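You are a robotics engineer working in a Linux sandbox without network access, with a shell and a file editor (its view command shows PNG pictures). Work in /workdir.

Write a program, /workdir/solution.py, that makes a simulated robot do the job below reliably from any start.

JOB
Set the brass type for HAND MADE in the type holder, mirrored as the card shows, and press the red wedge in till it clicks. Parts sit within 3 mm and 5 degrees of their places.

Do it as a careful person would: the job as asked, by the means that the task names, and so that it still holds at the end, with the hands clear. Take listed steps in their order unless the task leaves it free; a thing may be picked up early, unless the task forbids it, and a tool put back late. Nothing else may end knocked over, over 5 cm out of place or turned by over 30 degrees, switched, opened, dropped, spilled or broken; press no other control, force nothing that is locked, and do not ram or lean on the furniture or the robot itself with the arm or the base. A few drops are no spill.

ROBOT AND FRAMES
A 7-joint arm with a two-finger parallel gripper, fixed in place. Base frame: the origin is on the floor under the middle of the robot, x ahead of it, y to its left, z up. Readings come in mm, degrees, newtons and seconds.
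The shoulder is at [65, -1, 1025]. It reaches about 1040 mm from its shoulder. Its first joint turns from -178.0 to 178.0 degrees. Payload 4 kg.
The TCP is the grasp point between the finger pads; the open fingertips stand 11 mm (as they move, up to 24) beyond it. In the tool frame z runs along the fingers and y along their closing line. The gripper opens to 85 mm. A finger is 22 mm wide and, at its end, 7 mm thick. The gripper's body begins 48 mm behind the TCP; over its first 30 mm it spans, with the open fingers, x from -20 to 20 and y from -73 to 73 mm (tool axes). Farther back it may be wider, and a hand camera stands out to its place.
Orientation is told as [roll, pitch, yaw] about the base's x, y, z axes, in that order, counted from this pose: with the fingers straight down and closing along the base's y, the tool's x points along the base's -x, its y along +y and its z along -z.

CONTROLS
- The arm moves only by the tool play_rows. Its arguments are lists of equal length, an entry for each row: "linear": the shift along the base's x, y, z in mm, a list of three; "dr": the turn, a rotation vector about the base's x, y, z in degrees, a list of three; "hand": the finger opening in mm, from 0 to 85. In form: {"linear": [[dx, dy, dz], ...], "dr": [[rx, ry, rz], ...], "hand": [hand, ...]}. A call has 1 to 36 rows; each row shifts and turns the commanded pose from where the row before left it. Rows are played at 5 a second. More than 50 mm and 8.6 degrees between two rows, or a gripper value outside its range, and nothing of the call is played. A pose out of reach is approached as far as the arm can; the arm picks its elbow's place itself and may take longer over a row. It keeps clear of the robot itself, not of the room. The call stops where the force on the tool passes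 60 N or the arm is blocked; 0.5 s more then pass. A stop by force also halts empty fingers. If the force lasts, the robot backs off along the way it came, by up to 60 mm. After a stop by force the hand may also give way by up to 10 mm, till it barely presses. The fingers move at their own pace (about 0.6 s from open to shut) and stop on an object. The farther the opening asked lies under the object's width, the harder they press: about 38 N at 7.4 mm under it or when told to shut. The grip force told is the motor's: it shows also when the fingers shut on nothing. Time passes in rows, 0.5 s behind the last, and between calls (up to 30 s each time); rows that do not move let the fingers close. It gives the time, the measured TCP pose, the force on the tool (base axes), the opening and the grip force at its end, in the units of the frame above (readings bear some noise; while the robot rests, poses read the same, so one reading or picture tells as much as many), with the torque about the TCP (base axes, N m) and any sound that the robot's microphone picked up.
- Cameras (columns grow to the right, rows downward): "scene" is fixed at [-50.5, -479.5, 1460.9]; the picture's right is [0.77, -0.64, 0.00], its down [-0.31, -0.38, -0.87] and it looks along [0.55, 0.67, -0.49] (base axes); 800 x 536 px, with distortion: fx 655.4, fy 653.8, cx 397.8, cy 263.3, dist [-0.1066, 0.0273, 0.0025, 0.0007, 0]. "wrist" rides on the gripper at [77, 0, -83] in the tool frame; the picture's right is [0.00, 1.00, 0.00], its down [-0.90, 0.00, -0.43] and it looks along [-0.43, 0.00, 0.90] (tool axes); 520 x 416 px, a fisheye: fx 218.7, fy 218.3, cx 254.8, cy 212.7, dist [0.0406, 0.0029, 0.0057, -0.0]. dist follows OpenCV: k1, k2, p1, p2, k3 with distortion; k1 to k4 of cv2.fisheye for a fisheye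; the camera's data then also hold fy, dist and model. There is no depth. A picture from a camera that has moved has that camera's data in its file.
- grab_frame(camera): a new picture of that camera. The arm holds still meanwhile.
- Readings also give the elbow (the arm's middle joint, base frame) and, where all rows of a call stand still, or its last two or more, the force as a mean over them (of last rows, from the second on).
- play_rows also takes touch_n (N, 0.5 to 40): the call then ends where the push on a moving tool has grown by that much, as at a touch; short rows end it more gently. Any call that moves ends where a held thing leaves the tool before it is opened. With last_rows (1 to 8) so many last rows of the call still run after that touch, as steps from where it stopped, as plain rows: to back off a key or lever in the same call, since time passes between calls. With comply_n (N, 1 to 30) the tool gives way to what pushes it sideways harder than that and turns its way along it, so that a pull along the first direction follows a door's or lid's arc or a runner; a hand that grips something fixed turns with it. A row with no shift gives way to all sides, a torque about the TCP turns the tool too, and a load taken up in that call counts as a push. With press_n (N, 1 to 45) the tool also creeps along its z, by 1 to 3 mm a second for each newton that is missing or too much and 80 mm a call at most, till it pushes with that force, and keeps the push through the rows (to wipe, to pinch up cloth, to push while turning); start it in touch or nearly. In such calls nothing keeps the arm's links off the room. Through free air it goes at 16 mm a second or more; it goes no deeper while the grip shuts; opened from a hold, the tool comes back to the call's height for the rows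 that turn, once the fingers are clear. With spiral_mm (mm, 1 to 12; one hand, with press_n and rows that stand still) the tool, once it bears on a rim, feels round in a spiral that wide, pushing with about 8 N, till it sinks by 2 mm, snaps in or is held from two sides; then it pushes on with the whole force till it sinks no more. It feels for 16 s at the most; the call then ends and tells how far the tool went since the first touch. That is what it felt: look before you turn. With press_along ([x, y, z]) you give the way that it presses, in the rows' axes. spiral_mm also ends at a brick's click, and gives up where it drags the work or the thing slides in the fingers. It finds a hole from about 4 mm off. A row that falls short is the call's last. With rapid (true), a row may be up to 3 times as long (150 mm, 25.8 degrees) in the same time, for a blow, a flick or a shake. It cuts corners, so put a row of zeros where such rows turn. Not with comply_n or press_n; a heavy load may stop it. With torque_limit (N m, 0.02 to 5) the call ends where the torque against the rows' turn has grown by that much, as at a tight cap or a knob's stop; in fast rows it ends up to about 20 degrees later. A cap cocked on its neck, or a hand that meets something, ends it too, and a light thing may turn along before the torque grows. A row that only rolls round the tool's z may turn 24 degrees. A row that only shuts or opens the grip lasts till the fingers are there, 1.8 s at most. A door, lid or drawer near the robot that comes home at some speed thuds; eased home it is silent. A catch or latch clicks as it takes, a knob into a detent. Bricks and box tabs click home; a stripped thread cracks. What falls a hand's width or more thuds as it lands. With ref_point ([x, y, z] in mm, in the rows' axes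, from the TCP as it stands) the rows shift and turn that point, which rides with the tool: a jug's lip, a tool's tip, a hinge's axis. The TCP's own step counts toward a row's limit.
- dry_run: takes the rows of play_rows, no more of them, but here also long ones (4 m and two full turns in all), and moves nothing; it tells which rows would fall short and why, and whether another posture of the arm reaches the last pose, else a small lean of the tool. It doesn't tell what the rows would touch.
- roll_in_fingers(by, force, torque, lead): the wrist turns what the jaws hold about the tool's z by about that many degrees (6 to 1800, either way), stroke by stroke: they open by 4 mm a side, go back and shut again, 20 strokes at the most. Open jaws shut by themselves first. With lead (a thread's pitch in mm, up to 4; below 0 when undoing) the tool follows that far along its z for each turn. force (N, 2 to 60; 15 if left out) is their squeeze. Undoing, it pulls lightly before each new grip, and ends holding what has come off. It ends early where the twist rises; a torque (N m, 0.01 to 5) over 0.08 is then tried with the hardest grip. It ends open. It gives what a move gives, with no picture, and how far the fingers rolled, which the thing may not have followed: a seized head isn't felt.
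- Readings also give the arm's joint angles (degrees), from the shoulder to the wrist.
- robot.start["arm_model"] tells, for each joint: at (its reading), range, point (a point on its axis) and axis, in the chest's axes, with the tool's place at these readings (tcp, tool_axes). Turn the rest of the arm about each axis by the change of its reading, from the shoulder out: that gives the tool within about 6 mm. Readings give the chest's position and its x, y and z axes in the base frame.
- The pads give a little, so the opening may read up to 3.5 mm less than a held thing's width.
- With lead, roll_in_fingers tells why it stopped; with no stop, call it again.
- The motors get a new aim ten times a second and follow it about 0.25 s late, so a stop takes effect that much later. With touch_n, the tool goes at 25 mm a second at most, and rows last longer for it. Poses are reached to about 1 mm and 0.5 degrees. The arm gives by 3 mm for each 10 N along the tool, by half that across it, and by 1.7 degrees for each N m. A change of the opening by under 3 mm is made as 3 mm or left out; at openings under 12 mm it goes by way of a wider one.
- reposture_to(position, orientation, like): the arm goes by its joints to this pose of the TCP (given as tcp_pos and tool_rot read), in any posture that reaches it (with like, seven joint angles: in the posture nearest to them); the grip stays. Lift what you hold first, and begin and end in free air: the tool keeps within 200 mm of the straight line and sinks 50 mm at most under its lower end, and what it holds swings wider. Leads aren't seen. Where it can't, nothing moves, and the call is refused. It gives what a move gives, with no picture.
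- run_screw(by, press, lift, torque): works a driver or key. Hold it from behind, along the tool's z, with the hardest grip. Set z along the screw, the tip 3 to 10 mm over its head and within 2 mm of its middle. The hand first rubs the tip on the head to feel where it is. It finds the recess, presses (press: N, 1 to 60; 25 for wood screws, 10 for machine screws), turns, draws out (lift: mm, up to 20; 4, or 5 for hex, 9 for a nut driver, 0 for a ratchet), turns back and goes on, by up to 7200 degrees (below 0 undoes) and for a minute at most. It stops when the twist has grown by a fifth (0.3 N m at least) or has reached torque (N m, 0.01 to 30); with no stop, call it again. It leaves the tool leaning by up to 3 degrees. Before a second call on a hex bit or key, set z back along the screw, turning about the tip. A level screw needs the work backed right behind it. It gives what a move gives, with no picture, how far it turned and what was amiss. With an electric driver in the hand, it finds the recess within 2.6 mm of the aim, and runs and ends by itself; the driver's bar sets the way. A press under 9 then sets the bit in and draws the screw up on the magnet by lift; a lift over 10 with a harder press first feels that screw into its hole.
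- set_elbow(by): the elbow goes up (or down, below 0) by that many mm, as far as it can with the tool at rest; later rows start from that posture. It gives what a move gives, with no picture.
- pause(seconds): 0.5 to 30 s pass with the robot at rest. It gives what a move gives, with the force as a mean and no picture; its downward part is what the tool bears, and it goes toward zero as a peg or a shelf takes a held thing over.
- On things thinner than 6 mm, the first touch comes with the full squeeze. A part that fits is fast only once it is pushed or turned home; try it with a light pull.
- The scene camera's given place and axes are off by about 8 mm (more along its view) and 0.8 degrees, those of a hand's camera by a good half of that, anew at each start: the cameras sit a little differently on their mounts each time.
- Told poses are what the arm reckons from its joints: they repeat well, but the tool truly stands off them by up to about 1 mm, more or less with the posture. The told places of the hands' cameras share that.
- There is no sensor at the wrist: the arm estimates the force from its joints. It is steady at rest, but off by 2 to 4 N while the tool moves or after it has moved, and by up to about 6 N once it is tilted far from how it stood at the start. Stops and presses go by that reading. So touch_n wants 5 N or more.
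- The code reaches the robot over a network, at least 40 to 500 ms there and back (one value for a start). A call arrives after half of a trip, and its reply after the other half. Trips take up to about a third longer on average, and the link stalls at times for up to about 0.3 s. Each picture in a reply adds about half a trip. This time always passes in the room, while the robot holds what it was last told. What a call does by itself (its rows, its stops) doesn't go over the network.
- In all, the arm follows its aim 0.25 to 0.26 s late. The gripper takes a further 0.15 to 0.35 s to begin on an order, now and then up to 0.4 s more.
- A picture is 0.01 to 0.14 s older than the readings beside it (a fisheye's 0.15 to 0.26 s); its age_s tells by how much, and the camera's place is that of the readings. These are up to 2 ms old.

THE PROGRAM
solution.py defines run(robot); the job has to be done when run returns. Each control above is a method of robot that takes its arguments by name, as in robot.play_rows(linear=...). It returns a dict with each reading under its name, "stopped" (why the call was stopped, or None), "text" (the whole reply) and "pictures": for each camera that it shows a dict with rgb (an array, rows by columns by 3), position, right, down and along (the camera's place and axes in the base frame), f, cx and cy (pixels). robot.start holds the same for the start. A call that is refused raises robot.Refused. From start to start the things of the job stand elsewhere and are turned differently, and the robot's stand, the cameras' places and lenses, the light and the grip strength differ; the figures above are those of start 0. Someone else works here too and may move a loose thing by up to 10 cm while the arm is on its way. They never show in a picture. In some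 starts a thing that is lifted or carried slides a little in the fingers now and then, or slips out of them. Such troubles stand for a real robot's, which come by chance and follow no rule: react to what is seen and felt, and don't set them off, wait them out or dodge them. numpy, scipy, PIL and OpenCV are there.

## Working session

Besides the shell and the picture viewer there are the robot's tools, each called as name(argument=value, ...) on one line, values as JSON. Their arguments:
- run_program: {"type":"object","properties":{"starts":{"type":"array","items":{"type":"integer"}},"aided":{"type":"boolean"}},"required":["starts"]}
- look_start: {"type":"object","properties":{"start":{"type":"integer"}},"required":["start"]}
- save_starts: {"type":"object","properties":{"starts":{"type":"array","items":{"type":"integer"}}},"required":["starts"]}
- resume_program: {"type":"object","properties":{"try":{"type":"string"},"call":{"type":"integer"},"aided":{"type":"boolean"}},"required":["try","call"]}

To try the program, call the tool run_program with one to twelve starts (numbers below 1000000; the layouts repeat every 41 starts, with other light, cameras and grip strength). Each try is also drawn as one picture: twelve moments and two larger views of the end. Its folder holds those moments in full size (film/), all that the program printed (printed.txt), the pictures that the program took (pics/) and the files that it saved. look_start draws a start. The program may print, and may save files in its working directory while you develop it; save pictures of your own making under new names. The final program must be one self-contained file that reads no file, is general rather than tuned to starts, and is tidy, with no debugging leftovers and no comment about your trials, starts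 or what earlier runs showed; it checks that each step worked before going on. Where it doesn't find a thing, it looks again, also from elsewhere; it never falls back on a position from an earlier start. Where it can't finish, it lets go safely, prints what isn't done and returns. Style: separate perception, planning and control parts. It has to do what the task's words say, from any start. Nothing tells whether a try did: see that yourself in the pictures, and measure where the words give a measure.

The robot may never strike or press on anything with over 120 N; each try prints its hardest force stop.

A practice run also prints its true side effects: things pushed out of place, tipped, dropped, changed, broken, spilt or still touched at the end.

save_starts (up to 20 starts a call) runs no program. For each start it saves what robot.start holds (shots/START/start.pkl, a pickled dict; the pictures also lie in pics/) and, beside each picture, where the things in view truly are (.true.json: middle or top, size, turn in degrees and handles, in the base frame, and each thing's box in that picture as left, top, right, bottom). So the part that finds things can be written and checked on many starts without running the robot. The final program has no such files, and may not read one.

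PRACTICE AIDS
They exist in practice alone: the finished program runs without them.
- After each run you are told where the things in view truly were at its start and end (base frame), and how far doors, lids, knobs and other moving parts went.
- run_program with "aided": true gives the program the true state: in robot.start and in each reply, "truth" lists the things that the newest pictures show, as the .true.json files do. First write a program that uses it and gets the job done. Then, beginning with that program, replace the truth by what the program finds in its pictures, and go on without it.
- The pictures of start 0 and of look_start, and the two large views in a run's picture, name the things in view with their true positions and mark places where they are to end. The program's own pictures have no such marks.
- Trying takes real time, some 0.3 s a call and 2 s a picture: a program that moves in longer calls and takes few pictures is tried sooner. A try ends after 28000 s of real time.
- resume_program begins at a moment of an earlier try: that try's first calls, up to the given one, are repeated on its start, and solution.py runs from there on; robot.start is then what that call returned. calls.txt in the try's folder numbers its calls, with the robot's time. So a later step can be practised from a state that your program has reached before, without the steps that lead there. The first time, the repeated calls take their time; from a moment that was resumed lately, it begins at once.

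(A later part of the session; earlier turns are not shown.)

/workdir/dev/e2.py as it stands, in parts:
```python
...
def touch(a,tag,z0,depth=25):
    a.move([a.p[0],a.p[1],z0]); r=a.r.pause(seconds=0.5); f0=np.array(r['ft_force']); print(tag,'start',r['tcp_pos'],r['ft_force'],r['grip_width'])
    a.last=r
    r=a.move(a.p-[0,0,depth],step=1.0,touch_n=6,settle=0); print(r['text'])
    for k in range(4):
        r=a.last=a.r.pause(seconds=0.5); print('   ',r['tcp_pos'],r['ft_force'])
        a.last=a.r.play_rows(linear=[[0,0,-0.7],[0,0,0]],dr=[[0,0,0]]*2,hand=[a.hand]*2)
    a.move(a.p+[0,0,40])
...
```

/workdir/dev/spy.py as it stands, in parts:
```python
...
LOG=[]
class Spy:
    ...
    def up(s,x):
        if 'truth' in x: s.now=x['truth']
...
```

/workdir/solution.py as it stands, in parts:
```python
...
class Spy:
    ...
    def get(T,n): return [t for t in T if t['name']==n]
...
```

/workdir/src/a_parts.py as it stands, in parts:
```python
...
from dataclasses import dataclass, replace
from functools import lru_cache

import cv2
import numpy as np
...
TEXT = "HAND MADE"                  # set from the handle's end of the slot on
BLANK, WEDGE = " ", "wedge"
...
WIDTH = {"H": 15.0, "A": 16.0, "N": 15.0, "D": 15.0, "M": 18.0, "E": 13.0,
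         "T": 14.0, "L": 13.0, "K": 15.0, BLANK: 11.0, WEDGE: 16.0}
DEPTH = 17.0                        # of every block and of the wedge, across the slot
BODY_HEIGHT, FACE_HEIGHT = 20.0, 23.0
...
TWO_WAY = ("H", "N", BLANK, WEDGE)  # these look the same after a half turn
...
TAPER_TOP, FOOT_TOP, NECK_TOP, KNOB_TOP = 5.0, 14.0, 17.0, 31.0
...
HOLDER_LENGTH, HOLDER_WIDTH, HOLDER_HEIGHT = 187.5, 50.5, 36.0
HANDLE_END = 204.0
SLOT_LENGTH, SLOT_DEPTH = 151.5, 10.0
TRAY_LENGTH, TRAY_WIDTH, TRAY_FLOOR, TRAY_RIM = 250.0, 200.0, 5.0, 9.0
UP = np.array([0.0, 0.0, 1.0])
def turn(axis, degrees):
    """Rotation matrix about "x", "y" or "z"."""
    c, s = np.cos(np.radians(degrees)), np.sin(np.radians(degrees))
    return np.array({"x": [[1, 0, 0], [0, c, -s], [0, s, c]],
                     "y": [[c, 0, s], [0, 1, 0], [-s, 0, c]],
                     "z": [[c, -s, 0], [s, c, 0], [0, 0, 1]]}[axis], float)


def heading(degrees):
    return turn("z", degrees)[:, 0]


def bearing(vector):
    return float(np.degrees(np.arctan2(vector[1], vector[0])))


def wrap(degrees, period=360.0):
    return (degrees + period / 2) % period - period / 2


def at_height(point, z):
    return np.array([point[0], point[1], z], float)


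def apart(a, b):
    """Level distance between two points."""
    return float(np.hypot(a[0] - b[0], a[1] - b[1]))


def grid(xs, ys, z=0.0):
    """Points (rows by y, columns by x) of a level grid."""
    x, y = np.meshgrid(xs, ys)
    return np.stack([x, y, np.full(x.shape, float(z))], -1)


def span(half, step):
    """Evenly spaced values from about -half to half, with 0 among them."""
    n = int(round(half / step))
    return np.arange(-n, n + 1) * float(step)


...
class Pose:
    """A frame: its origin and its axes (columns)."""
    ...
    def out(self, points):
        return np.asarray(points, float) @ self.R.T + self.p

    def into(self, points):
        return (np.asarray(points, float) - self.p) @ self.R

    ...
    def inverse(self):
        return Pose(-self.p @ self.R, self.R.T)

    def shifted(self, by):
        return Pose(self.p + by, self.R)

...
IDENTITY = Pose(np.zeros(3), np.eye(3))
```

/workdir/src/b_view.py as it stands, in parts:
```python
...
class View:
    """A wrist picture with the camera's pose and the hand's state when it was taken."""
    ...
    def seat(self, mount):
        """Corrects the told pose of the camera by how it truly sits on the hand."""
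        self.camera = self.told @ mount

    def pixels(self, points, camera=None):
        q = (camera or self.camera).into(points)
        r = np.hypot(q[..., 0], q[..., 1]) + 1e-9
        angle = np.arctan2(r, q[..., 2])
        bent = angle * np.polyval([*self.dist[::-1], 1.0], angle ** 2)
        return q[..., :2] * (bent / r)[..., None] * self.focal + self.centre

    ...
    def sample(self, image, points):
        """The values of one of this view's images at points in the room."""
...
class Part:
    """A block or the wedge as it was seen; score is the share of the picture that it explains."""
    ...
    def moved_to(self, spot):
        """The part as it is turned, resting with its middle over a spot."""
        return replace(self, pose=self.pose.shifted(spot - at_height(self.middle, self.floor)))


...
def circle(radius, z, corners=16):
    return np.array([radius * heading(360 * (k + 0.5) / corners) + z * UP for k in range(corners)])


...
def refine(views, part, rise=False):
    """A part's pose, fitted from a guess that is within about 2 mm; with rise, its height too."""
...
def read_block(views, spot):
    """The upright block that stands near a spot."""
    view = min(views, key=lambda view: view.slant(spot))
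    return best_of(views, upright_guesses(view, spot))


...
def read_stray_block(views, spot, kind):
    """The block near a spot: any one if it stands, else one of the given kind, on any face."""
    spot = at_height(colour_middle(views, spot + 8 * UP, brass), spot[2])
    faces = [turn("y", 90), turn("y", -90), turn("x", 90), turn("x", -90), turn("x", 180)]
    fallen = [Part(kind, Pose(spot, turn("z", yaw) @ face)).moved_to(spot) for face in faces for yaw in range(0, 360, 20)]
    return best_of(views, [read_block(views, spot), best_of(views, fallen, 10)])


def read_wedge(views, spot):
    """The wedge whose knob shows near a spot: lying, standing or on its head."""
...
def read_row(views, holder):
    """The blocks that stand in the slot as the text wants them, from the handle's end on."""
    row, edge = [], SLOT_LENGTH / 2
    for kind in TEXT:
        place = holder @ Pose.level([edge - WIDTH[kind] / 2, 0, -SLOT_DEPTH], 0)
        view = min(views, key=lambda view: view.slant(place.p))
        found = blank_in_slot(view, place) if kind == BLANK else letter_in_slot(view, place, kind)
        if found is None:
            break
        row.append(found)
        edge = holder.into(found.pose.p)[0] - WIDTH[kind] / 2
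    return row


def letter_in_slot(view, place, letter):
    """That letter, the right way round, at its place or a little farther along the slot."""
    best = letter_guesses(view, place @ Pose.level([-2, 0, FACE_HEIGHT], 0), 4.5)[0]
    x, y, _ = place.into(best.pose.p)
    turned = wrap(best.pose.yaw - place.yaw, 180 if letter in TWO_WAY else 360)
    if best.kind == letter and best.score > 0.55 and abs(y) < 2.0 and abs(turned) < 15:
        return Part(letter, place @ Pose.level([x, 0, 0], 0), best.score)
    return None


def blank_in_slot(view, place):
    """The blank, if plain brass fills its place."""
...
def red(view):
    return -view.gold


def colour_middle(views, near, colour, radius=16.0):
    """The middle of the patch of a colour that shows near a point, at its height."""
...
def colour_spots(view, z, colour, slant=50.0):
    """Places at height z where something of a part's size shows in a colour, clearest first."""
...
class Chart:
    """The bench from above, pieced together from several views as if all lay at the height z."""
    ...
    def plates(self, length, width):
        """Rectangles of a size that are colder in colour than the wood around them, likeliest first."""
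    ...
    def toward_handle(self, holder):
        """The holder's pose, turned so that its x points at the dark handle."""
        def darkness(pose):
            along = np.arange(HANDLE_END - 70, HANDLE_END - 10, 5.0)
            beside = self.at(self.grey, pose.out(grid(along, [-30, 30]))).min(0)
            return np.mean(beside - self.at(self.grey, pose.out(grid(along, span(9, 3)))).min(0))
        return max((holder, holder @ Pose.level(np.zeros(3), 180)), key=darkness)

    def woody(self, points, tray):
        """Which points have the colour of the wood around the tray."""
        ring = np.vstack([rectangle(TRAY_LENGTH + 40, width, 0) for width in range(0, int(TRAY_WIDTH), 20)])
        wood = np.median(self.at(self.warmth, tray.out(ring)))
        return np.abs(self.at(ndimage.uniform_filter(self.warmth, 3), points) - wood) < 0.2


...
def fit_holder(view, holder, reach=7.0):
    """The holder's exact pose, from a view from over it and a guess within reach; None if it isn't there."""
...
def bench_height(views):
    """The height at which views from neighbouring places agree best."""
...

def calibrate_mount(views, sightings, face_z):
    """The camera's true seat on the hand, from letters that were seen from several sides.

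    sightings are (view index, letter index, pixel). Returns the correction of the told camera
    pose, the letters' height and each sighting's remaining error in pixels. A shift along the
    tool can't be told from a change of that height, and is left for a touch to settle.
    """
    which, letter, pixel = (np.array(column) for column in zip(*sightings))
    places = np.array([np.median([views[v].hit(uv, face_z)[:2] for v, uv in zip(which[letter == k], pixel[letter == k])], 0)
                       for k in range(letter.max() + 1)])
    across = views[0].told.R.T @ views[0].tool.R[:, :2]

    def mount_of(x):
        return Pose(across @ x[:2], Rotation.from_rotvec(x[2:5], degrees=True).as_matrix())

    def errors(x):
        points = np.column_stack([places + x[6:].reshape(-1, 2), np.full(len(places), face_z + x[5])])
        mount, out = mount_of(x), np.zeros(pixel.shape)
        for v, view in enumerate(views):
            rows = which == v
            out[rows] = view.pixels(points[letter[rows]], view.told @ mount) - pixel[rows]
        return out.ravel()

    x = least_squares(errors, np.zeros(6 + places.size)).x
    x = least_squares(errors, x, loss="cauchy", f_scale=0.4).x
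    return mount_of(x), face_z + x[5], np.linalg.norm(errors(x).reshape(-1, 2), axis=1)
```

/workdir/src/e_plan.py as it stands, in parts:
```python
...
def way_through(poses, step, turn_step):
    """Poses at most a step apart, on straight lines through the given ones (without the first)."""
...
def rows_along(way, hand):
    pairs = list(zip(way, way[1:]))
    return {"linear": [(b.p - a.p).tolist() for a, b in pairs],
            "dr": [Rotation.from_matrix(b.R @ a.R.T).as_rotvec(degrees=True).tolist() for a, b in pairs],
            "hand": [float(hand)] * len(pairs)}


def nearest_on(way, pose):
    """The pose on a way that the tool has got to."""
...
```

View /workdir/pics/m.png

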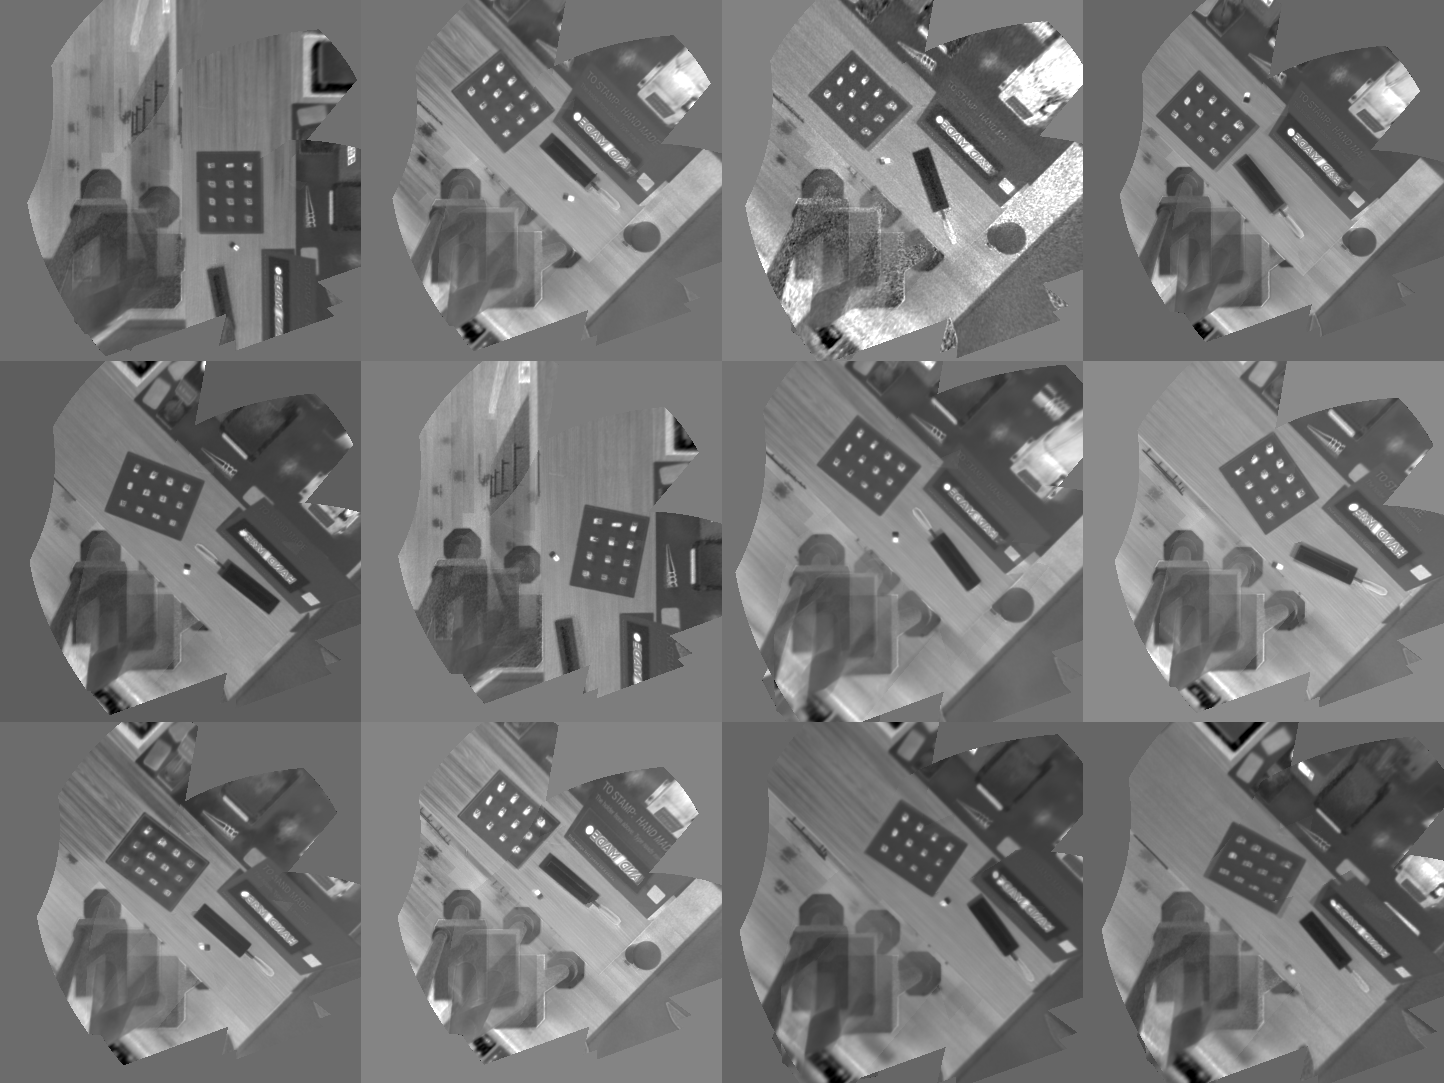

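```bash
cd /workdir && cat > src/c_hand.py <<'E'


# ---------------------------------------------------------------- the robot

OPEN, AJAR, SHUT = 85.0, 32.0, 0.0
FINGER_WIDTH = 22.0
TOOL_DOWN = np.diag([-1.0, 1.0, -1.0])
CAMERA_ON_TOOL = np.array([77.0, 0.0, -83.0])
WRIST_ON_TOOL = np.array([0.0, 0.0, -309.5])
SHOULDER = np.array([60.0, 0.0, 1025.0])
WRIST_REACH = 716.0


def fingertip(opening):
    """How far the fingertips stand beyond the TCP; they swing on links."""
    return float(np.sqrt(57.15 ** 2 - (opening / 2 - 5.3) ** 2) - 33.0)


def azimuth(point):
    return bearing(point - SHOULDER)


def tool_at(point, yaw, pitch=0.0):
    """The tool with its camera trailing the heading yaw; a pitch over 0 raises the camera."""
    return Pose(np.asarray(point, float), turn("z", yaw) @ turn("y", pitch) @ TOOL_DOWN)


def wrist_turn(tool):
    """How far the tool's heading is from the shoulder's direction; the wrist's stop is at 180."""
    return wrap(bearing(tool.R[:, 1]) + 90 - azimuth(tool.p))


def tool_yaw(tool):
    """The tool's heading, counted so that no way between two of them passes the wrist's stop."""
    return azimuth(tool.p) - 180 + wrist_turn(tool)
E
mv src/c_hand.py src/a_robot.py
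cat > src/d_scene.py <<'E'


# ---------------------------------------------------------------- what is known of the scene

@dataclass
class Scene:
    """Where things are: the row of set blocks and the loose parts, wherever they rest."""
    bench: float
    chart: Chart
    tray: Pose
    holder: Pose
    row: list
    loose: list

    def over_tray(self, points):
        """How far points lie inside the tray's outline."""
        return -(np.abs(self.tray.into(points))[..., :2] - [TRAY_LENGTH / 2, TRAY_WIDTH / 2]).max(-1)

    def over_holder(self, point, margin=0.0):
        return bool((np.abs(self.holder.into(point))[:2] < np.array([HOLDER_LENGTH, HOLDER_WIDTH]) / 2 + margin).all())

    def over_slot(self, point):
        return bool((np.abs(self.holder.into(point))[:2] < [SLOT_LENGTH / 2, 4.0]).all())

    def spot_under(self, point):
        """The point of the bench, tray or holder under a point."""
        if self.over_holder(point):
            return at_height(point, self.holder.p[2] - SLOT_DEPTH * self.over_slot(point))
        return at_height(point, self.bench + TRAY_FLOOR * (self.over_tray(point) > 0))

    def settled(self, part):
        """A part whose height was measured, put on the floor that is about that high, if there is one."""
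        floors = self.bench + np.array([0, TRAY_FLOOR, HOLDER_HEIGHT - SLOT_DEPTH, HOLDER_HEIGHT])
        drop = min(floors - part.floor, key=abs)
        return replace(part, pose=part.pose.shifted(drop * UP)) if abs(drop) < 2.5 else part

    def knows(self, point):
        return any(apart(point, part.middle) < 14 for part in self.row + self.loose)

    def row_end(self):
        """Where the set type ends, along the holder."""
        if not self.row:
            return SLOT_LENGTH / 2
        return self.holder.into(self.row[-1].pose.p)[0] - WIDTH[self.row[-1].kind] / 2

    def wanting(self):
        """The kinds of blocks that the text needs and that aren't known, in its order."""
        kinds = list(TEXT)
        for part in self.row + self.loose:
            if part.kind in kinds:
                kinds.remove(part.kind)
        return kinds

    def forget(self, part):
        self.loose = [other for other in self.loose if other is not part]

    def move_holder(self, holder):
        shift = holder @ self.holder.inverse()
        self.holder, self.row = holder, [replace(part, pose=shift @ part.pose) for part in self.row]

    def may_be_part(self, point):
        """Whether a spot of colour lies on the tray, the holder or the wood near them."""
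        if self.over_tray(point) > -12 or self.over_holder(point, 12):
            return True
        line = np.linspace(self.tray.p, self.holder.p, 20)
        ring = point + circle(30, 0)
        return min(apart(point, on) for on in line) < 260 and self.chart.woody(ring, self.tray).mean() > 0.4
E
cat >> src/e_plan.py <<'E'


# ---------------------------------------------------------------- room for the hand

CRUISE = 92.0           # height of the TCP over the bench at which a held part clears the set type
GRIP_HEIGHT = 7.5       # of the fingertips over the foot of a part that goes into the slot
TIP_PITCH = 50.0        # a part is tipped up from this pitch to 90 degrees less


def raised(tool, scene):
    return Pose(at_height(tool.p, max(tool.p[2], scene.bench + CRUISE)), tool.R)


def in_reach(tool):
    return np.linalg.norm(tool.out(WRIST_ON_TOOL) - SHOULDER) < WRIST_REACH and abs(wrist_turn(tool)) < 155


def viewpoint(eye, yaw=None, pitch=0.0):
    """The tool with its camera at a point, leant outward as far as the arm's reach demands."""
    tool = tool_at(eye, azimuth(eye) + 180 if yaw is None else yaw, pitch)
    for lean in range(0, 35, 5):
        R = Rotation.from_rotvec(heading(azimuth(eye) - 90) * lean, degrees=True).as_matrix() @ tool.R
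        leant = Pose(eye - R @ CAMERA_ON_TOOL, R)
        if in_reach(leant):
            break
    return leant


@lru_cache(None)
def hand_points(opening):
    """Points all over the two pads, and over the rest of the hand, in the tool's frame."""
    def block(xs, ys, zs, step):
        axes = [np.linspace(a, b, int(abs(b - a) / step) + 2) for a, b in (xs, ys, zs)]
        points = np.stack(np.meshgrid(*axes), -1).reshape(-1, 3)
        return np.vstack([points, points * [1, -1, 1]])

    inner, tip, half = opening / 2, fingertip(opening), FINGER_WIDTH / 2
    pads = block((-half, half), (inner, inner + 7.5), (tip, tip - 19), 6)
    rest = [block((-14, 14), (inner, inner + 17), (tip - 19, tip - 38), 10),
            block((-20, 20), (inner, inner + 36), (tip - 38, -48), 14),
            block((-38, 38), (0, 45), (-72, -160), 22),
            block((58, 93), (0, 25), (-70, -105), 12),
            block((-35, -55), (0, 25), (-75, -115), 14)]
    return pads, np.vstack(rest)


def room(points, scene, without):
    """The distance of points from the holder and from all parts but one."""
    boxes = [(Pose(part.middle, part.pose.R), [WIDTH[part.kind], DEPTH, part.height])
             for part in scene.row + scene.loose if part is not without]
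    below = scene.holder.shifted(-HOLDER_HEIGHT / 2 * UP)
    boxes.append((below, [HOLDER_LENGTH, HOLDER_WIDTH, HOLDER_HEIGHT]))
    boxes.append((below.shifted(below.R[:, 0] * HANDLE_END / 2), [HANDLE_END, 30.0, 30.0]))
    return np.min([np.linalg.norm(np.maximum(np.abs(pose.into(points)) - np.array(size) / 2, 0), axis=-1)
                   for pose, size in boxes], 0)


def hand_room(tool, scene, without):
    """The open hand's least distance from things; all of it but the pads is to keep 4 mm more."""
    pads, rest = (tool.out(points) for points in hand_points(AJAR))
    return min(room(pads, scene, without).min(), room(rest, scene, without).min() - 4,
               rest[:, 2].min() - scene.bench - TRAY_RIM - 2)


def free_spots(scene, part):
    """Places to put a part down, nearest first: on the tray, or on the wood off its ends."""
    local = grid(span(TRAY_LENGTH / 2 + 70, 13), span(TRAY_WIDTH / 2 - 32, 13)).reshape(-1, 3)
    spots = scene.tray.out(local)
    inside = scene.over_tray(spots)
    on_wood = (inside < -32) & scene.chart.woody(spots[:, None] + circle(22, 0, 8), scene.tray).all(1)
    spots[:, 2] = np.where(on_wood, scene.bench, scene.bench + TRAY_FLOOR)
    spots = spots[(on_wood | (inside > 32)) & (room(spots + 10 * UP, scene, part) > 28)]
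    return sorted((spot for spot in spots if 360 < apart(spot, SHOULDER) < 640), key=lambda spot: apart(spot, part.middle))


# ---------------------------------------------------------------- grasps and moves

@dataclass(frozen=True)
class Move:
    """A part, the tool's pose in the part's frame, and where the part is to rest (None: in the slot)."""
    part: Part
    grasp: Pose
    goal: Pose = None

    @property
    def pick(self):
        return self.part.pose @ self.grasp

    def drop(self, scene):
        return (self.goal or slot_place(scene, self.part.kind)) @ self.grasp

    def way(self, scene):
        drop = self.drop(scene)
        return [raised(self.pick, scene), self.pick, raised(self.pick, scene), raised(drop, scene), drop]


def snug_place(scene, kind):
    """The pose of the next part in the slot, with no gap in the row."""
    before = sum(WIDTH[part.kind] for part in scene.row)
    return scene.holder @ Pose.level([SLOT_LENGTH / 2 - before - WIDTH[kind] / 2, 0, -SLOT_DEPTH], 0)


def slot_place(scene, kind):
    """Where the next part is lowered: a block a little way from the row, the wedge amid what is left."""
    x = (scene.row_end() - SLOT_LENGTH / 2) / 2 if kind == WEDGE else scene.row_end() - WIDTH[kind] / 2 - 3.0
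    return scene.holder @ Pose.level([x, 0, -SLOT_DEPTH], 0)


def pad_outline(tool, length=0.0):
    """The corners of the shut pads' end, and the points that far up their edges."""
    half, tip = FINGER_WIDTH / 2, fingertip(DEPTH)
    return tool.out([[x, 0, z] for x in (-half, half) for z in (tip, tip - length)])


def slot_moves(scene, part):
    """Straight into the slot. The pads take the part across it and stay clear of the row."""
    height = GRIP_HEIGHT + (4.0 if scene.over_slot(part.middle) else 0.0)
    moves = []
    for half_turn in (0, 180) if part.kind in TWO_WAY else (0,):
        turned = replace(part, pose=part.pose @ Pose.level(np.zeros(3), half_turn))
        for yaw in (0, 180):
            for pitch in (0, -6, 6, -12, 12):
                tool = tool_at(np.zeros(3), yaw, pitch)
                pads = pad_outline(tool, BODY_HEIGHT - height)
                grasp = tool.shifted([WIDTH[part.kind] / 2 - 1.0 - pads[:, 0].max(), 0, height - pads[:, 2].min()])
                moves.append((abs(pitch) * 30 + abs(wrist_turn(turned.pose @ grasp) - 60), Move(turned, grasp)))
    for _, move in sorted(moves, key=lambda pair: pair[0]):
        if all(map(in_reach, move.way(scene))) and hand_room(move.pick, scene, part) > 0.8:
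            yield move


def rising_sides(part):
    """The level directions of which one has to come to the top to bring a fallen part nearer to standing."""
    if part.pose.R[2, 2] > -0.5:
        return [bearing(part.pose.R[:, 2])]
    return [part.pose.yaw, part.pose.yaw + 180]


def lean_headings(scene, spot):
    """Where the hand may lean at a spot: away from the holder and its card, and not toward the machines."""
    side = 1 if wrap(azimuth(spot) - azimuth(scene.holder.p)) > 0 else -1
    return [azimuth(spot) + side * angle for angle in (112, 97, 127)]


def tip_moves(scene, part, spots):
    """A quarter turn about the line between the pads, which stands a lying part up."""
    for side in rising_sides(part):
        if abs(wrap(side - lean_headings(scene, part.middle)[0])) > 24:
            continue
        foot = Pose.level(at_height(part.middle, part.floor), side)
        foot = foot.shifted(foot.R[:, 0] * foot.into(part.corners)[:, 0].min())
        tool = tool_at(np.zeros(3), 0, TIP_PITCH)
        pads = pad_outline(tool)
        pick = foot @ tool.shifted([pads[:, 0].max() - pads[:, 0].min() + 2.2, 0, 1.5] - pads[pads[:, 2].argmin()])
        if hand_room(pick, scene, part) < 2.0:
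            continue
        for spot in spots:
            for lean in lean_headings(scene, spot):
                R = turn("z", lean + 180) @ turn("y", -90) @ turn("z", -side) @ part.pose.R
                goal = replace(part, pose=Pose(spot, R)).moved_to(spot)
                move = Move(part, part.pose.inverse() @ pick, goal.pose)
                if all(map(in_reach, move.way(scene))) and hand_room(move.drop(scene), scene, part) > 2.0:
                    yield move


def top_grasps(scene, part):
    """Deep grasps from above, in the part's frame; the least tilted and least crowded first."""
    level = [k for k in range(3) if abs(part.pose.R[2, k]) < 0.7 and (k < 2 or part.kind != WEDGE)]
    middle = part.pose.out([0, 0, (TAPER_TOP + FOOT_TOP) / 2]) if part.kind == WEDGE else part.middle
    floor = max(part.floor, scene.holder.p[2]) if scene.over_holder(middle) else part.floor
    found = []
    for k in level:
        for yaw in bearing(part.pose.R[:, k]) + np.array([90, -90]):
            for pitch in (0, -10, 10, -20, 20, -30, 30):
                tool = tool_at(np.zeros(3), yaw, pitch)
                pads = pad_outline(tool)
                tool = tool.shifted(at_height(middle - pads.mean(0), floor + 2.0 - pads[:, 2].min()))
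                if in_reach(raised(tool, scene)):
                    gap = hand_room(tool, scene, part)
                    found.append((abs(pitch) + 5 * (k == 2) + 20 * max(3 - gap, 0), gap, part.pose.inverse() @ tool))
    return [grasp for _, gap, grasp in sorted(found, key=lambda entry: entry[0]) if gap > 0]


def shift_moves(scene, part):
    """To a free spot, turned so that the part can go on from there."""
    grasps = top_grasps(scene, part)[:6]
    for spot in free_spots(scene, part):
        if part.upright:
            turns = [0, scene.holder.yaw - part.pose.yaw]
        else:
            turns = [lean - side for lean in lean_headings(scene, spot)[:2] for side in rising_sides(part)]
        for degrees in turns:
            there = replace(part, pose=Pose(spot, turn("z", degrees) @ part.pose.R)).moved_to(spot)
            after = replace(scene, loose=[there if other is part else other for other in scene.loose])
            if not next(slot_moves(after, there) if part.upright else tip_moves(after, there, [spot]), None):
                continue
            for grasp in grasps:
                move = Move(part, grasp, there.pose)
                if all(map(in_reach, move.way(scene))) and hand_room(move.drop(scene), scene, part) > 5.0:
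                    yield move
                    break


def moves_for(scene, kind):
    """Moves that bring a part of a kind nearer to the slot, with the part they take; the most direct first."""
    parts = sorted((part for part in scene.loose if part.kind == kind),
                   key=lambda part: (not scene.over_holder(part.middle), apart(part.middle, SHOULDER)))
    for part in parts:
        if part.upright:
            yield from ((part, move) for move in slot_moves(scene, part))
        else:
            yield from ((part, move) for move in tip_moves(scene, part, free_spots(scene, part)))
        yield from ((part, move) for move in shift_moves(scene, part))


def holder_viewpoint(scene, tool):
    """The tool near a pose over the slot, shifted so that its camera sees the holder's nearer end."""
    tool = raised(tool, scene)
    ahead = np.sign(np.cross(tool.R[:, 1], UP) @ scene.holder.R[:, 0])
    x, _, height = scene.holder.into(tool.out(CAMERA_ON_TOOL))
    pitch = np.degrees(np.arcsin(tool.R[2, 0]))
    inside = np.clip(ahead * x + HOLDER_LENGTH / 2, 12, height * np.tan(np.radians(26 + pitch)) - 12)
    return tool.shifted(scene.holder.R[:, 0] * (ahead * (inside - HOLDER_LENGTH / 2) - x))
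E
cat > src/f_arm.py <<'E'


# ============================================================================
# Control
# ============================================================================

class Trouble(Exception):
    """A step did not work out."""


class Arm:
    """Straight moves, guarded moves and pictures, on top of the robot's calls."""
    ROWS, ROW_TURN = 36, 8.0

    def __init__(self, robot):
        self.robot = robot
        self.mount = IDENTITY
        self.clicks = 0
        self.note(robot.start)
        self.aim, self.hand = self.pose, OPEN

    def note(self, reply):
        rotation = Rotation.from_euler("xyz", reply["tool_rot"], degrees=True).as_matrix()
        self.pose = Pose(np.array(reply["tcp_pos"], float), rotation @ TOOL_DOWN)
        self.opening = float(reply["grip_width"])
        self.force = np.array(reply.get("mean force", reply["ft_force"]), float)
        heard = reply.get("text", "").partition("heard")[2]
        self.clicks += "snap" in heard or "click" in heard

    @property
    def holding(self):
        return self.hand == SHUT and self.opening > 6.0

    def play(self, poses, **options):
        """One row for each pose. Returns why the robot stopped, or None."""
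        for first in range(0, len(poses), self.ROWS):
            way = [self.aim] + poses[first:first + self.ROWS]
            try:
                reply = self.robot.play_rows(**rows_along(way, self.hand), **options)
            except self.robot.Refused as refusal:
                raise Trouble(f"a move was refused: {refusal}") from None
            self.note(reply)
            self.aim = way[-1]
            if "out of reach" in reply["text"]:
                self.aim = self.pose
                raise Trouble("a pose was out of reach")
            if reply["stopped"]:
                self.aim = nearest_on(way, self.pose) if "touch_n" in options else self.pose
                return reply["stopped"]
        return None

    def go(self, *targets, hand=None):
        """Through free air."""
        self.hand = self.hand if hand is None else hand
        step = 26.0 if self.holding else 40.0
        stopped = self.play(way_through([self.aim, *targets], step, self.ROW_TURN) + [targets[-1]])
        if stopped:
            raise Trouble(f"the arm {stopped}")
        self.aim = self.aim.shifted((self.pose.p - self.aim.p) / 2)

    def feel(self, target, force=9.0, step=4.0):
        """Toward a target, stopping at a touch. Returns how far above it the tool ends."""
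        self.play(way_through([self.aim, target], step, 2.0), touch_n=force)
        return self.pose.p[2] - target.p[2]

    def push(self, by):
        """A short, slow move against something; the arm's own give makes the force."""
        target = self.aim.shifted(by)
        return self.play(way_through([self.aim, target], 2.0, 2.0) + [target] * 2)

    def grip(self, opening):
        """Opens or shuts the fingers, without leaning on anything."""
        self.hand = opening
        at_ease = self.aim if np.linalg.norm(self.pose.p - self.aim.p) < 1.5 else Pose(self.pose.p, self.aim.R)
        self.play([at_ease] * 3)

    def can_follow(self, poses):
        way = way_through([self.aim, *poses], 200.0, 40.0)[:self.ROWS]
        try:
            return "fall short" not in self.robot.dry_run(**rows_along([self.aim] + way, self.hand))["text"]
        except self.robot.Refused:
            return False

    def look(self):
        picture = self.robot.grab_frame(camera="wrist")["pictures"]["wrist"]
        return View(picture, self.pose, self.opening, self.mount)
E
cat > src/g_job.py <<'E'


# ============================================================================
# The job
# ============================================================================

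class Typesetter:
    MOST_SETBACKS, MOST_MOVES = 14, 60
    GOOD_FIT, FAIR_FIT = 0.7, 0.5

    def __init__(self, robot):
        self.arm = Arm(robot)
        self.bench = self.scene = None
        self.taken_from = None          # the tool's pose when it took what it holds
        self.depth_readings = []        # the grip's readings across blocks
        self.moves, self.locked = 0, False

    def run(self):
        for setbacks in range(self.MOST_SETBACKS):
            try:
                survey = self.survey(setbacks)
                if self.bench is None:
                    self.calibrate(survey)
                self.take_stock(survey)
                while len(self.scene.row) < len(TEXT):
                    self.advance(TEXT[len(self.scene.row)])
                while not self.wedge_in_slot():
                    self.advance(WEDGE)
                self.press_wedge()
                self.check_result()
                print("The type is set and the wedge has clicked in.")
                break
            except Trouble as trouble:
                print(f"Setback: {trouble}.")
                self.let_go()
        else:
            done = TEXT[:len(self.scene.row)] if self.scene else ""
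            print(f"Not finished: of '{TEXT}', '{done}' is set; the wedge is {'' if self.locked else 'not '}locked.")
        self.withdraw()

    # ------------------------------------------------------------ getting about

    def travel(self, tool, hand=None):
        """Up to the cruising height, across, and down to a pose."""
        way = [self.arm.aim, tool]
        if self.bench is not None:
            way = [Pose(at_height(pose.p, max(pose.p[2], self.bench + CRUISE)), pose.R) for pose in way]
        if way[0].p[2] > self.arm.aim.p[2] + 5 and hand is not None and hand != self.arm.hand:
            self.arm.go(way[0])
        self.arm.go(*way, tool, hand=hand)

    def look_from(self, point, height=175.0, yaw=None):
        """A picture from a height over the bench."""
        self.travel(viewpoint(at_height(point, self.bench + height), yaw), AJAR)
        return self.arm.look()

    def let_go(self):
        """Puts back what the hand holds and opens it."""
        try:
            if self.arm.holding:
                self.travel(self.taken_from.shifted(25 * UP))
                self.arm.feel(self.taken_from.shifted(-6 * UP), 7.0, 2.0)
        except Trouble as trouble:
            print(f"While putting a part back, {trouble}.")
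        self.arm.grip(AJAR)

    def withdraw(self):
        try:
            if self.bench is not None:
                self.travel(viewpoint(at_height(self.arm.aim.p, self.bench + 290)))
        except Trouble as trouble:
            print(f"While withdrawing, {trouble}.")

    # ------------------------------------------------------------ finding things

    def survey(self, attempt):
        """Pictures of the whole work place; each attempt takes them from other places."""
        radius, offset = 530 + (0, 50, -50)[attempt % 3], (0, 9)[attempt % 2]
        views = []
        for angle in np.array([78, 51, 24, -3]) + offset:
            self.travel(viewpoint(at_height(SHOULDER + radius * heading(angle), SHOULDER[2] + 190), 225, 15), OPEN)
            views.append(self.arm.look())
        return views

    def find_tray(self, survey, bench):
        """Of the pale rectangles of the tray's size, the one with most brass on it."""
        spots = [spot for view in survey for spot in colour_spots(view, bench + 20, brass)]

        def brass_on(tray):
            return sum((np.abs(tray.into(spot))[:2] < [TRAY_LENGTH / 2, TRAY_WIDTH / 2]).all() for spot in spots)

        trays = [tray for tray in Chart(survey, bench + TRAY_FLOOR).plates(TRAY_LENGTH, TRAY_WIDTH) if brass_on(tray)]
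        if not trays:
            raise Trouble("the tray wasn't found")
        return trays[0]

    def find_holder(self, chart):
        for guess in chart.plates(HOLDER_LENGTH, HOLDER_WIDTH):
            if 250 < apart(guess.p, SHOULDER) < 750:
                guess = Pose(at_height(guess.p, self.bench + HOLDER_HEIGHT), chart.toward_handle(guess).R)
                holder = fit_holder(self.look_from(guess.p, 215), guess, 14.0)
                if holder:
                    return holder
        raise Trouble("the holder wasn't found")

    def calibrate(self, survey):
        """Finds how the camera sits on the hand, from the letters on the tray, and the bench's height."""
        rough = bench_height(survey)
        tray = self.find_tray(survey, rough)
        views = []
        for side, height in ((120, 225), (60, 185), (0, 225), (-60, 185), (-120, 185)):
            yaw = azimuth(tray.p) + 180 + side
            self.arm.go(viewpoint(at_height(tray.p + 15 * heading(yaw), rough + height), yaw), hand=OPEN)
            views.append(self.arm.look())
        sightings = letter_sightings(views, tray)
        if len(sightings) < 20:
            raise Trouble("too few letters were read on the tray")
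        mount, face_z, errors = calibrate_mount(views, sightings, tray.p[2] + FACE_HEIGHT)
        if np.percentile(errors, 75) > 0.7:
            raise Trouble("the pictures of the tray don't agree")
        self.arm.mount, self.bench = mount, face_z - FACE_HEIGHT - TRAY_FLOOR
        try:
            for view in survey:
                view.seat(mount)
            rise = self.touch_holder(self.find_holder(Chart(survey, self.bench + 25)))
        except Trouble:
            self.travel(viewpoint(at_height(self.arm.aim.p, self.bench + 290)))
            self.bench = None
            raise
        self.arm.mount = mount.shifted(views[0].told.R.T @ views[0].tool.R[:, 2] * -rise)
        self.bench += rise

    def touch_holder(self, holder):
        """By how much the holder's top is felt higher than it was seen."""
        tools = [holder @ tool_at([0, 0, fingertip(AJAR)], yaw) for yaw in (0, 180)]
        tool = min(tools, key=lambda tool: abs(wrist_turn(tool)))
        self.travel(tool.shifted(25 * UP), AJAR)
        self.arm.feel(tool.shifted(-14 * UP), 8.0, 2.0)
        before = self.arm.pose.p[2]
        self.arm.push(-4 * UP)
        rise = self.arm.pose.p[2] - tool.p[2]
        if before - self.arm.pose.p[2] > 2.5 or abs(rise) > 12:
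            raise Trouble("the holder wasn't felt where it was seen")
        return rise

    def take_stock(self, survey):
        """Finds the tray, the holder, the row in it and all loose parts afresh."""
        for view in survey:
            view.seat(self.arm.mount)
        chart = Chart(survey, self.bench + 20)
        self.scene = scene = Scene(self.bench, chart, self.find_tray(survey, self.bench), self.find_holder(chart), [], [])
        on_holder = self.read_holder()
        on_tray = [self.look_from(scene.tray.out([x, 0, 0])) for x in (-55, 55)]
        doubtful = []
        for view in on_tray:
            for spot in colour_spots(view, self.bench + 20, brass, 38.0):
                if scene.over_tray(spot) > 5 and not scene.knows(spot):
                    block = read_block(on_tray, scene.spot_under(spot))
                    if block.score > self.GOOD_FIT and (block.kind != BLANK or block.score > 0.85):
                        scene.loose.append(block)
                    else:
                        doubtful.append(spot)
        doubtful += [spot for view in on_holder for spot in colour_spots(view, scene.holder.p[2] + 8, brass, 40.0)
                     if scene.over_holder(spot, 5)]
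        doubtful += [spot for view in survey for spot in colour_spots(view, self.bench + 12, brass, 42.0)
                     if scene.over_tray(spot) < 15 and not scene.over_holder(spot, 15)]
        knobs = [spot for view in on_holder for spot in colour_spots(view, scene.holder.p[2] + 15, red, 40.0)
                 if scene.over_holder(spot, 5)]
        knobs += [spot for view in survey for spot in colour_spots(view, self.bench + 10, red, 42.0)]
        self.look_into(doubtful, lambda: (scene.wanting() or [BLANK])[0], 6)
        self.look_into(knobs, lambda: None if any(part.kind == WEDGE for part in scene.loose) else WEDGE, 4)

    def read_holder(self):
        """Reads the row in the slot; returns the pictures."""
        scene = self.scene
        views = [self.look_from(scene.holder.out([x, 0, 0])) for x in (40, -40)]
        for view in views:
            holder = fit_holder(view, scene.holder)
            if holder is None:
                raise Trouble("the holder isn't where it was")
            scene.holder = holder
        scene.row = read_row(views, scene.holder)
        return views

    def look_into(self, spots, wanted, most):
        """Inspects spots that no known part explains, for the kind that wanted() names."""
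        visited = []
        for spot in spots:
            new = not self.scene.knows(spot) and all(apart(spot, other) > 25 for other in visited)
            if new and wanted() and len(visited) < most and self.scene.may_be_part(spot):
                visited.append(spot)
                self.inspect(spot, wanted())

    def inspect(self, point, kind):
        """Looks at a place from three sides and notes the part there, if there is one."""
        scene = self.scene
        views = [self.look_from(point + 55 * heading(azimuth(point) + side), yaw=azimuth(point) + 180) for side in (0, 120, 240)]
        spot = scene.spot_under(point)
        part = read_wedge(views, spot) if kind == WEDGE else read_stray_block(views, spot, kind)
        part = refine(views, scene.settled(refine(views, part, rise=True)))
        if part.score < self.FAIR_FIT or scene.knows(part.middle) or not -3 < part.floor - self.bench < 55:
            return None
        scene.loose.append(part)
        return part

    # ------------------------------------------------------------ handling parts

    def advance(self, kind):
        """Makes one move that brings a part of a kind to the slot or nearer to it."""
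        self.moves += 1
        name = {BLANK: "blank", WEDGE: "wedge"}.get(kind, f"letter {kind}")
        if not any(part.kind == kind for part in self.scene.loose):
            raise Trouble(f"no {name} was found")
        options = islice(moves_for(self.scene, kind), 8 if self.moves <= self.MOST_MOVES else 0)
        part, move = next(((part, move) for part, move in options if self.arm.can_follow(move.way(self.scene))), (None, None))
        if move is None:
            raise Trouble(f"there is no way to take the {name}")
        move = self.pick(move, name)
        self.scene.forget(part)
        if move.goal:
            self.put_down(move, name)
        elif kind == WEDGE and self.arm.opening < np.median(self.depth_readings or [DEPTH]) - 0.55:
            self.arm.grip(AJAR)
            self.scene.loose.append(replace(move.part, pose=move.part.pose @ Pose.level(np.zeros(3), 90)))
        else:
            self.set_in_slot(move, name)

    def pick(self, move, name):
        """Checks that the part is still there, and grips it. Returns the move as it was gripped."""
        self.travel(move.pick.shifted(40 * UP), AJAR)
        view = self.arm.look()
        part = refine([view], move.part)
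        if part.kind == WEDGE and part.upright:
            part = replace(part, pose=Pose(part.pose.p, move.part.pose.R))
        if part.score < self.FAIR_FIT or apart(part.middle, move.part.middle) > 4.0:
            raise Trouble(f"the {name} isn't where it was")
        if any(15 < apart(spot, part.middle) < 40 and not self.scene.knows(spot)
               for spot in colour_spots(view, part.floor + 15, brass)):
            raise Trouble(f"something has come to lie beside the {name}")
        move = replace(move, part=part)
        self.arm.go(move.pick.shifted(28 * UP))
        short = self.arm.feel(move.pick)
        if short > 6.0:
            raise Trouble(f"the fingers met something on their way to the {name}")
        self.arm.grip(SHUT)
        self.taken_from = self.arm.aim
        across = np.ptp(part.corners @ move.pick.R[:, 1])
        if not self.arm.holding or (move.goal is None and abs(self.arm.opening - across) > 1.6):
            raise Trouble(f"the {name} wasn't gripped as planned")
        if move.goal is None and part.kind != WEDGE:
            self.depth_readings.append(self.arm.opening)
        return replace(move, grasp=part.pose.inverse() @ move.pick.shifted(short * UP))

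    def put_down(self, move, name):
        """Sets the held part down by touch, and looks how it rests."""
        tool = move.drop(self.scene)
        self.travel(tool.shifted(20 * UP))
        short = self.arm.feel(tool.shifted(-9 * UP), 7.0, 2.0)
        if not 2.0 < short < 22.0 or not self.arm.holding:
            raise Trouble(f"the {name} couldn't be put down")
        self.arm.grip(AJAR)
        expected = replace(move.part, pose=move.goal)
        part = self.inspect(expected.middle, move.part.kind)
        if part is None:
            raise Trouble(f"the {name} isn't where it was put")
        if part.kind == WEDGE and part.upright and expected.upright:
            self.scene.loose[-1] = replace(part, pose=Pose(part.pose.p, move.goal.R))

    def set_in_slot(self, move, name):
        """Lowers the held part into the slot, slides it up to the row and checks it there."""
        scene, kind = self.scene, move.part.kind
        self.travel(holder_viewpoint(scene, move.drop(scene)))
        holder = fit_holder(self.arm.look(), scene.holder)
        if holder is None:
            raise Trouble("the holder isn't where it was")
        scene.move_holder(holder)
        spare = max(SLOT_DEPTH + 1.0 - pad_outline(move.grasp)[:, 2].min(), 0.0)
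        for offset in ([0, 0, 0], [-1.2, 0, 0], [0, 1.2, 0], [0, -1.2, 0]):
            tool = move.drop(scene).shifted(holder.R @ offset + spare * UP)
            self.arm.go(raised(self.arm.aim, scene), raised(tool, scene))
            if self.arm.feel(tool, 11.0, 3.0) < 5.0:
                break
        else:
            raise Trouble(f"the {name} doesn't go into the slot")
        if not self.arm.holding:
            raise Trouble(f"the {name} slipped out over the slot")
        place = snug_place(scene, kind)
        if kind != WEDGE:
            way = place.into(self.arm.aim.p)[0] - move.grasp.p[0]
            self.arm.push(holder.R[:, 0] * (2.0 - way) + (self.arm.pose.p[2] - self.arm.aim.p[2]) * UP)
        self.arm.grip(AJAR)
        view = self.look_from(place.p, yaw=tool_yaw(tool))
        found = part_in_slot(view, place, kind)
        if found is None:
            raise Trouble(f"the {name} doesn't sit in its place")
        (scene.loose if kind == WEDGE else scene.row).append(found)

    def wedge_in_slot(self):
        place = snug_place(self.scene, WEDGE)
        return next((part for part in self.scene.loose if part.kind == WEDGE and part.upright
                     and apart(part.pose.p, place.p) < 4.0 and part.floor < place.p[2] + 6.0), None)

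    def press_wedge(self):
        """Presses on the knob with the shut fingers, harder and harder, until the catch is heard."""
        if self.locked:
            return
        top = at_height(self.wedge_in_slot().pose.p, self.scene.holder.p[2] - SLOT_DEPTH + KNOB_TOP + fingertip(SHUT))
        tool = min((tool_at(top, self.scene.holder.yaw + yaw) for yaw in (0, 180)), key=lambda tool: abs(wrist_turn(tool) - 60))
        self.travel(tool.shifted(15 * UP), SHUT)
        clicks, rest = self.arm.clicks, self.arm.force[2]
        if self.arm.feel(tool.shifted(-8 * UP), 7.0, 2.0) < 5.0:
            raise Trouble("the wedge wasn't felt under the fingers")
        while self.arm.clicks == clicks and self.arm.force[2] - rest < 50 and self.arm.aim.p[2] > top[2] - 45:
            if self.arm.push(-3 * UP):
                break
        self.locked = self.arm.clicks > clicks or self.arm.pose.p[2] < top[2] + 0.3
        self.arm.go(tool.shifted(15 * UP))
        if not self.locked:
            raise Trouble("the wedge didn't click")

    def check_result(self):
        views = self.read_holder()
        if len(self.scene.row) < len(TEXT) or not part_in_slot(views[-1], snug_place(self.scene, WEDGE), WEDGE):
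            raise Trouble("the last look doesn't show the finished row")


def run(robot):
    Typesetter(robot).run()
E
python - <<'E'
s=open('src/a_parts.py').read()
s=s.replace("from functools import lru_cache\n","from functools import lru_cache\nfrom itertools import islice\n")
open('src/a_parts.py','w').write(s)
s=open('src/b_view.py').read()
s=s.replace('''        found = blank_in_slot(view, place) if kind == BLANK else letter_in_slot(view, place, kind)
''','''        found = part_in_slot(view, place, kind)
''')
s=s.replace('''def letter_in_slot(''','''def part_in_slot(view, place, kind):
    if kind == WEDGE:
        return wedge_in_slot(view, place)
    return blank_in_slot(view, place) if kind == BLANK else letter_in_slot(view, place, kind)


def wedge_in_slot(view, place):
    """The wedge, if its knob shows over its place."""
    knob = colour_middle([view], place.out([0, 0, KNOB_TOP - 2]), red, 8.0)
    redness = view.sample(red(view), knob + circle(4, 0)).min() - np.median(view.sample(red(view), knob + circle(18, 0)))
    return Part(WEDGE, Pose(at_height(knob, place.p[2]), place.R)) if redness > 0.25 and apart(knob, place.p) < 3.5 else None


def letter_in_slot(''')
s=s.replace('''def calibrate_mount(''','''def letter_sightings(views, tray):
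    """(view index, letter index, pixel) for the letters on the tray that at least three views show."""
    letters = []
    for v, view in enumerate(views):
        for spot in colour_spots(view, tray.p[2] + 15, brass, 36.0):
            if (np.abs(tray.into(spot))[:2] > [TRAY_LENGTH / 2, TRAY_WIDTH / 2]).any():
                continue
            block = read_block([view], at_height(spot, tray.p[2]))
            if block.kind == BLANK or block.score < 0.6:
                continue
            face = block.pose.out([0, 0, FACE_HEIGHT])
            same = [seen for kind, place, seen in letters if kind == block.kind and apart(place, face) < 25]
            if not same:
                same = [[]]
                letters.append((block.kind, face, same[0]))
            same[0].append((v, view.pixels(face)))
    often = [seen for _, _, seen in letters if len(seen) >= 3]
    return [(v, k, pixel) for k, seen in enumerate(often) for v, pixel in seen]


def calibrate_mount(''')
open('src/b_view.py','w').write(s)
E
cat > dev/wrap.py <<'E'


_T=Typesetter
def _truth(sp,p,kind=None):
    c=[t for t in (sp.now or []) if 'centre' in t and 'size' in t and (kind is None or kind in t['name'])]
    return min(c,key=lambda t:apart(t['centre'],p)) if c else None
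def run(robot):
    import traceback
    sp=Spy(robot); job=Typesetter(sp); g=globals(); D=sp.f
    def dbg(*a): D.write('# '+' '.join(str(x) for x in a)+'\n'); D.flush()
    def fmt(p): return 'None' if p is None else f"{p.kind!r} {p.middle.round(1)} z{p.pose.R[:,2].round(1)} yaw{p.pose.yaw:.1f} fl{p.floor:.1f} s{p.score:.2f}"
    def hook(name,show,obj=None):
        f=getattr(obj,name) if obj else g[name]
        def w(*a,**k):
            r=f(*a,**k); dbg(name,show(r,*a,**k)); return r
        setattr(obj,name,w) if obj else g.__setitem__(name,w)
    hook('bench_height',lambda r,*a:round(r,1))
    hook('calibrate_mount',lambda r,*a:(r[0].p.round(2),Rotation.from_matrix(r[0].R).as_rotvec(degrees=True).round(2),round(r[1],2),len(r[2]),np.percentile(r[2],[50,75,100]).round(2)))
    hook('fit_holder',lambda r,v,h,*a:None if r is None else (r.p.round(2),round(r.yaw,2),'moved',h.into(r.p).round(2)))
    hook('part_in_slot',lambda r,v,p,k:(k,None if r is None else (p.into(r.pose.p).round(1),round(r.score,2))))
    hook('touch_holder',lambda r,*a:(round(r,2),round(job.bench+r,2)),job)
    hook('inspect',lambda r,p,k:(p.round(),k,fmt(r)),job)
    hook('take_stock',lambda r,*a:(len(job.scene.row),'; '.join(fmt(p) for p in job.scene.loose)),job)
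    hook('pick',lambda r,m,n:(fmt(r.part),'d',(r.part.middle-m.part.middle).round(1),'slot' if r.goal is None else r.goal.p.round(),'pitch',round(np.degrees(np.arcsin(r.pick.R[2,0]))),'w',job.arm.opening),job)
    hook('feel',lambda r,*a:round(r,1),job.arm)
    import builtins
    def pr(*a): builtins.print(f'[c{sp.n}]',*a); dbg('PRINT',*a)
    g['print']=pr
    try:
        job.run()
    finally:
        pickle.dump((LOG,job.arm.mount.p,job.arm.mount.R,job.bench),open('log.pkl','wb'))
E
cat > build.sh <<'E'
#!/bin/bash
cd /workdir
if [ "$1" = final ]; then cat src/*.py > solution.py; else cat src/*.py dev/spy.py dev/wrap.py > solution.py; fi
python -c "exec(open('/workdir/solution.py').read())"
E
chmod +x build.sh; ls src; ./build.sh
```

```text
a_parts.py
a_robot.py
b_view.py
d_scene.py
e_plan.py
f_arm.py
g_job.py
```

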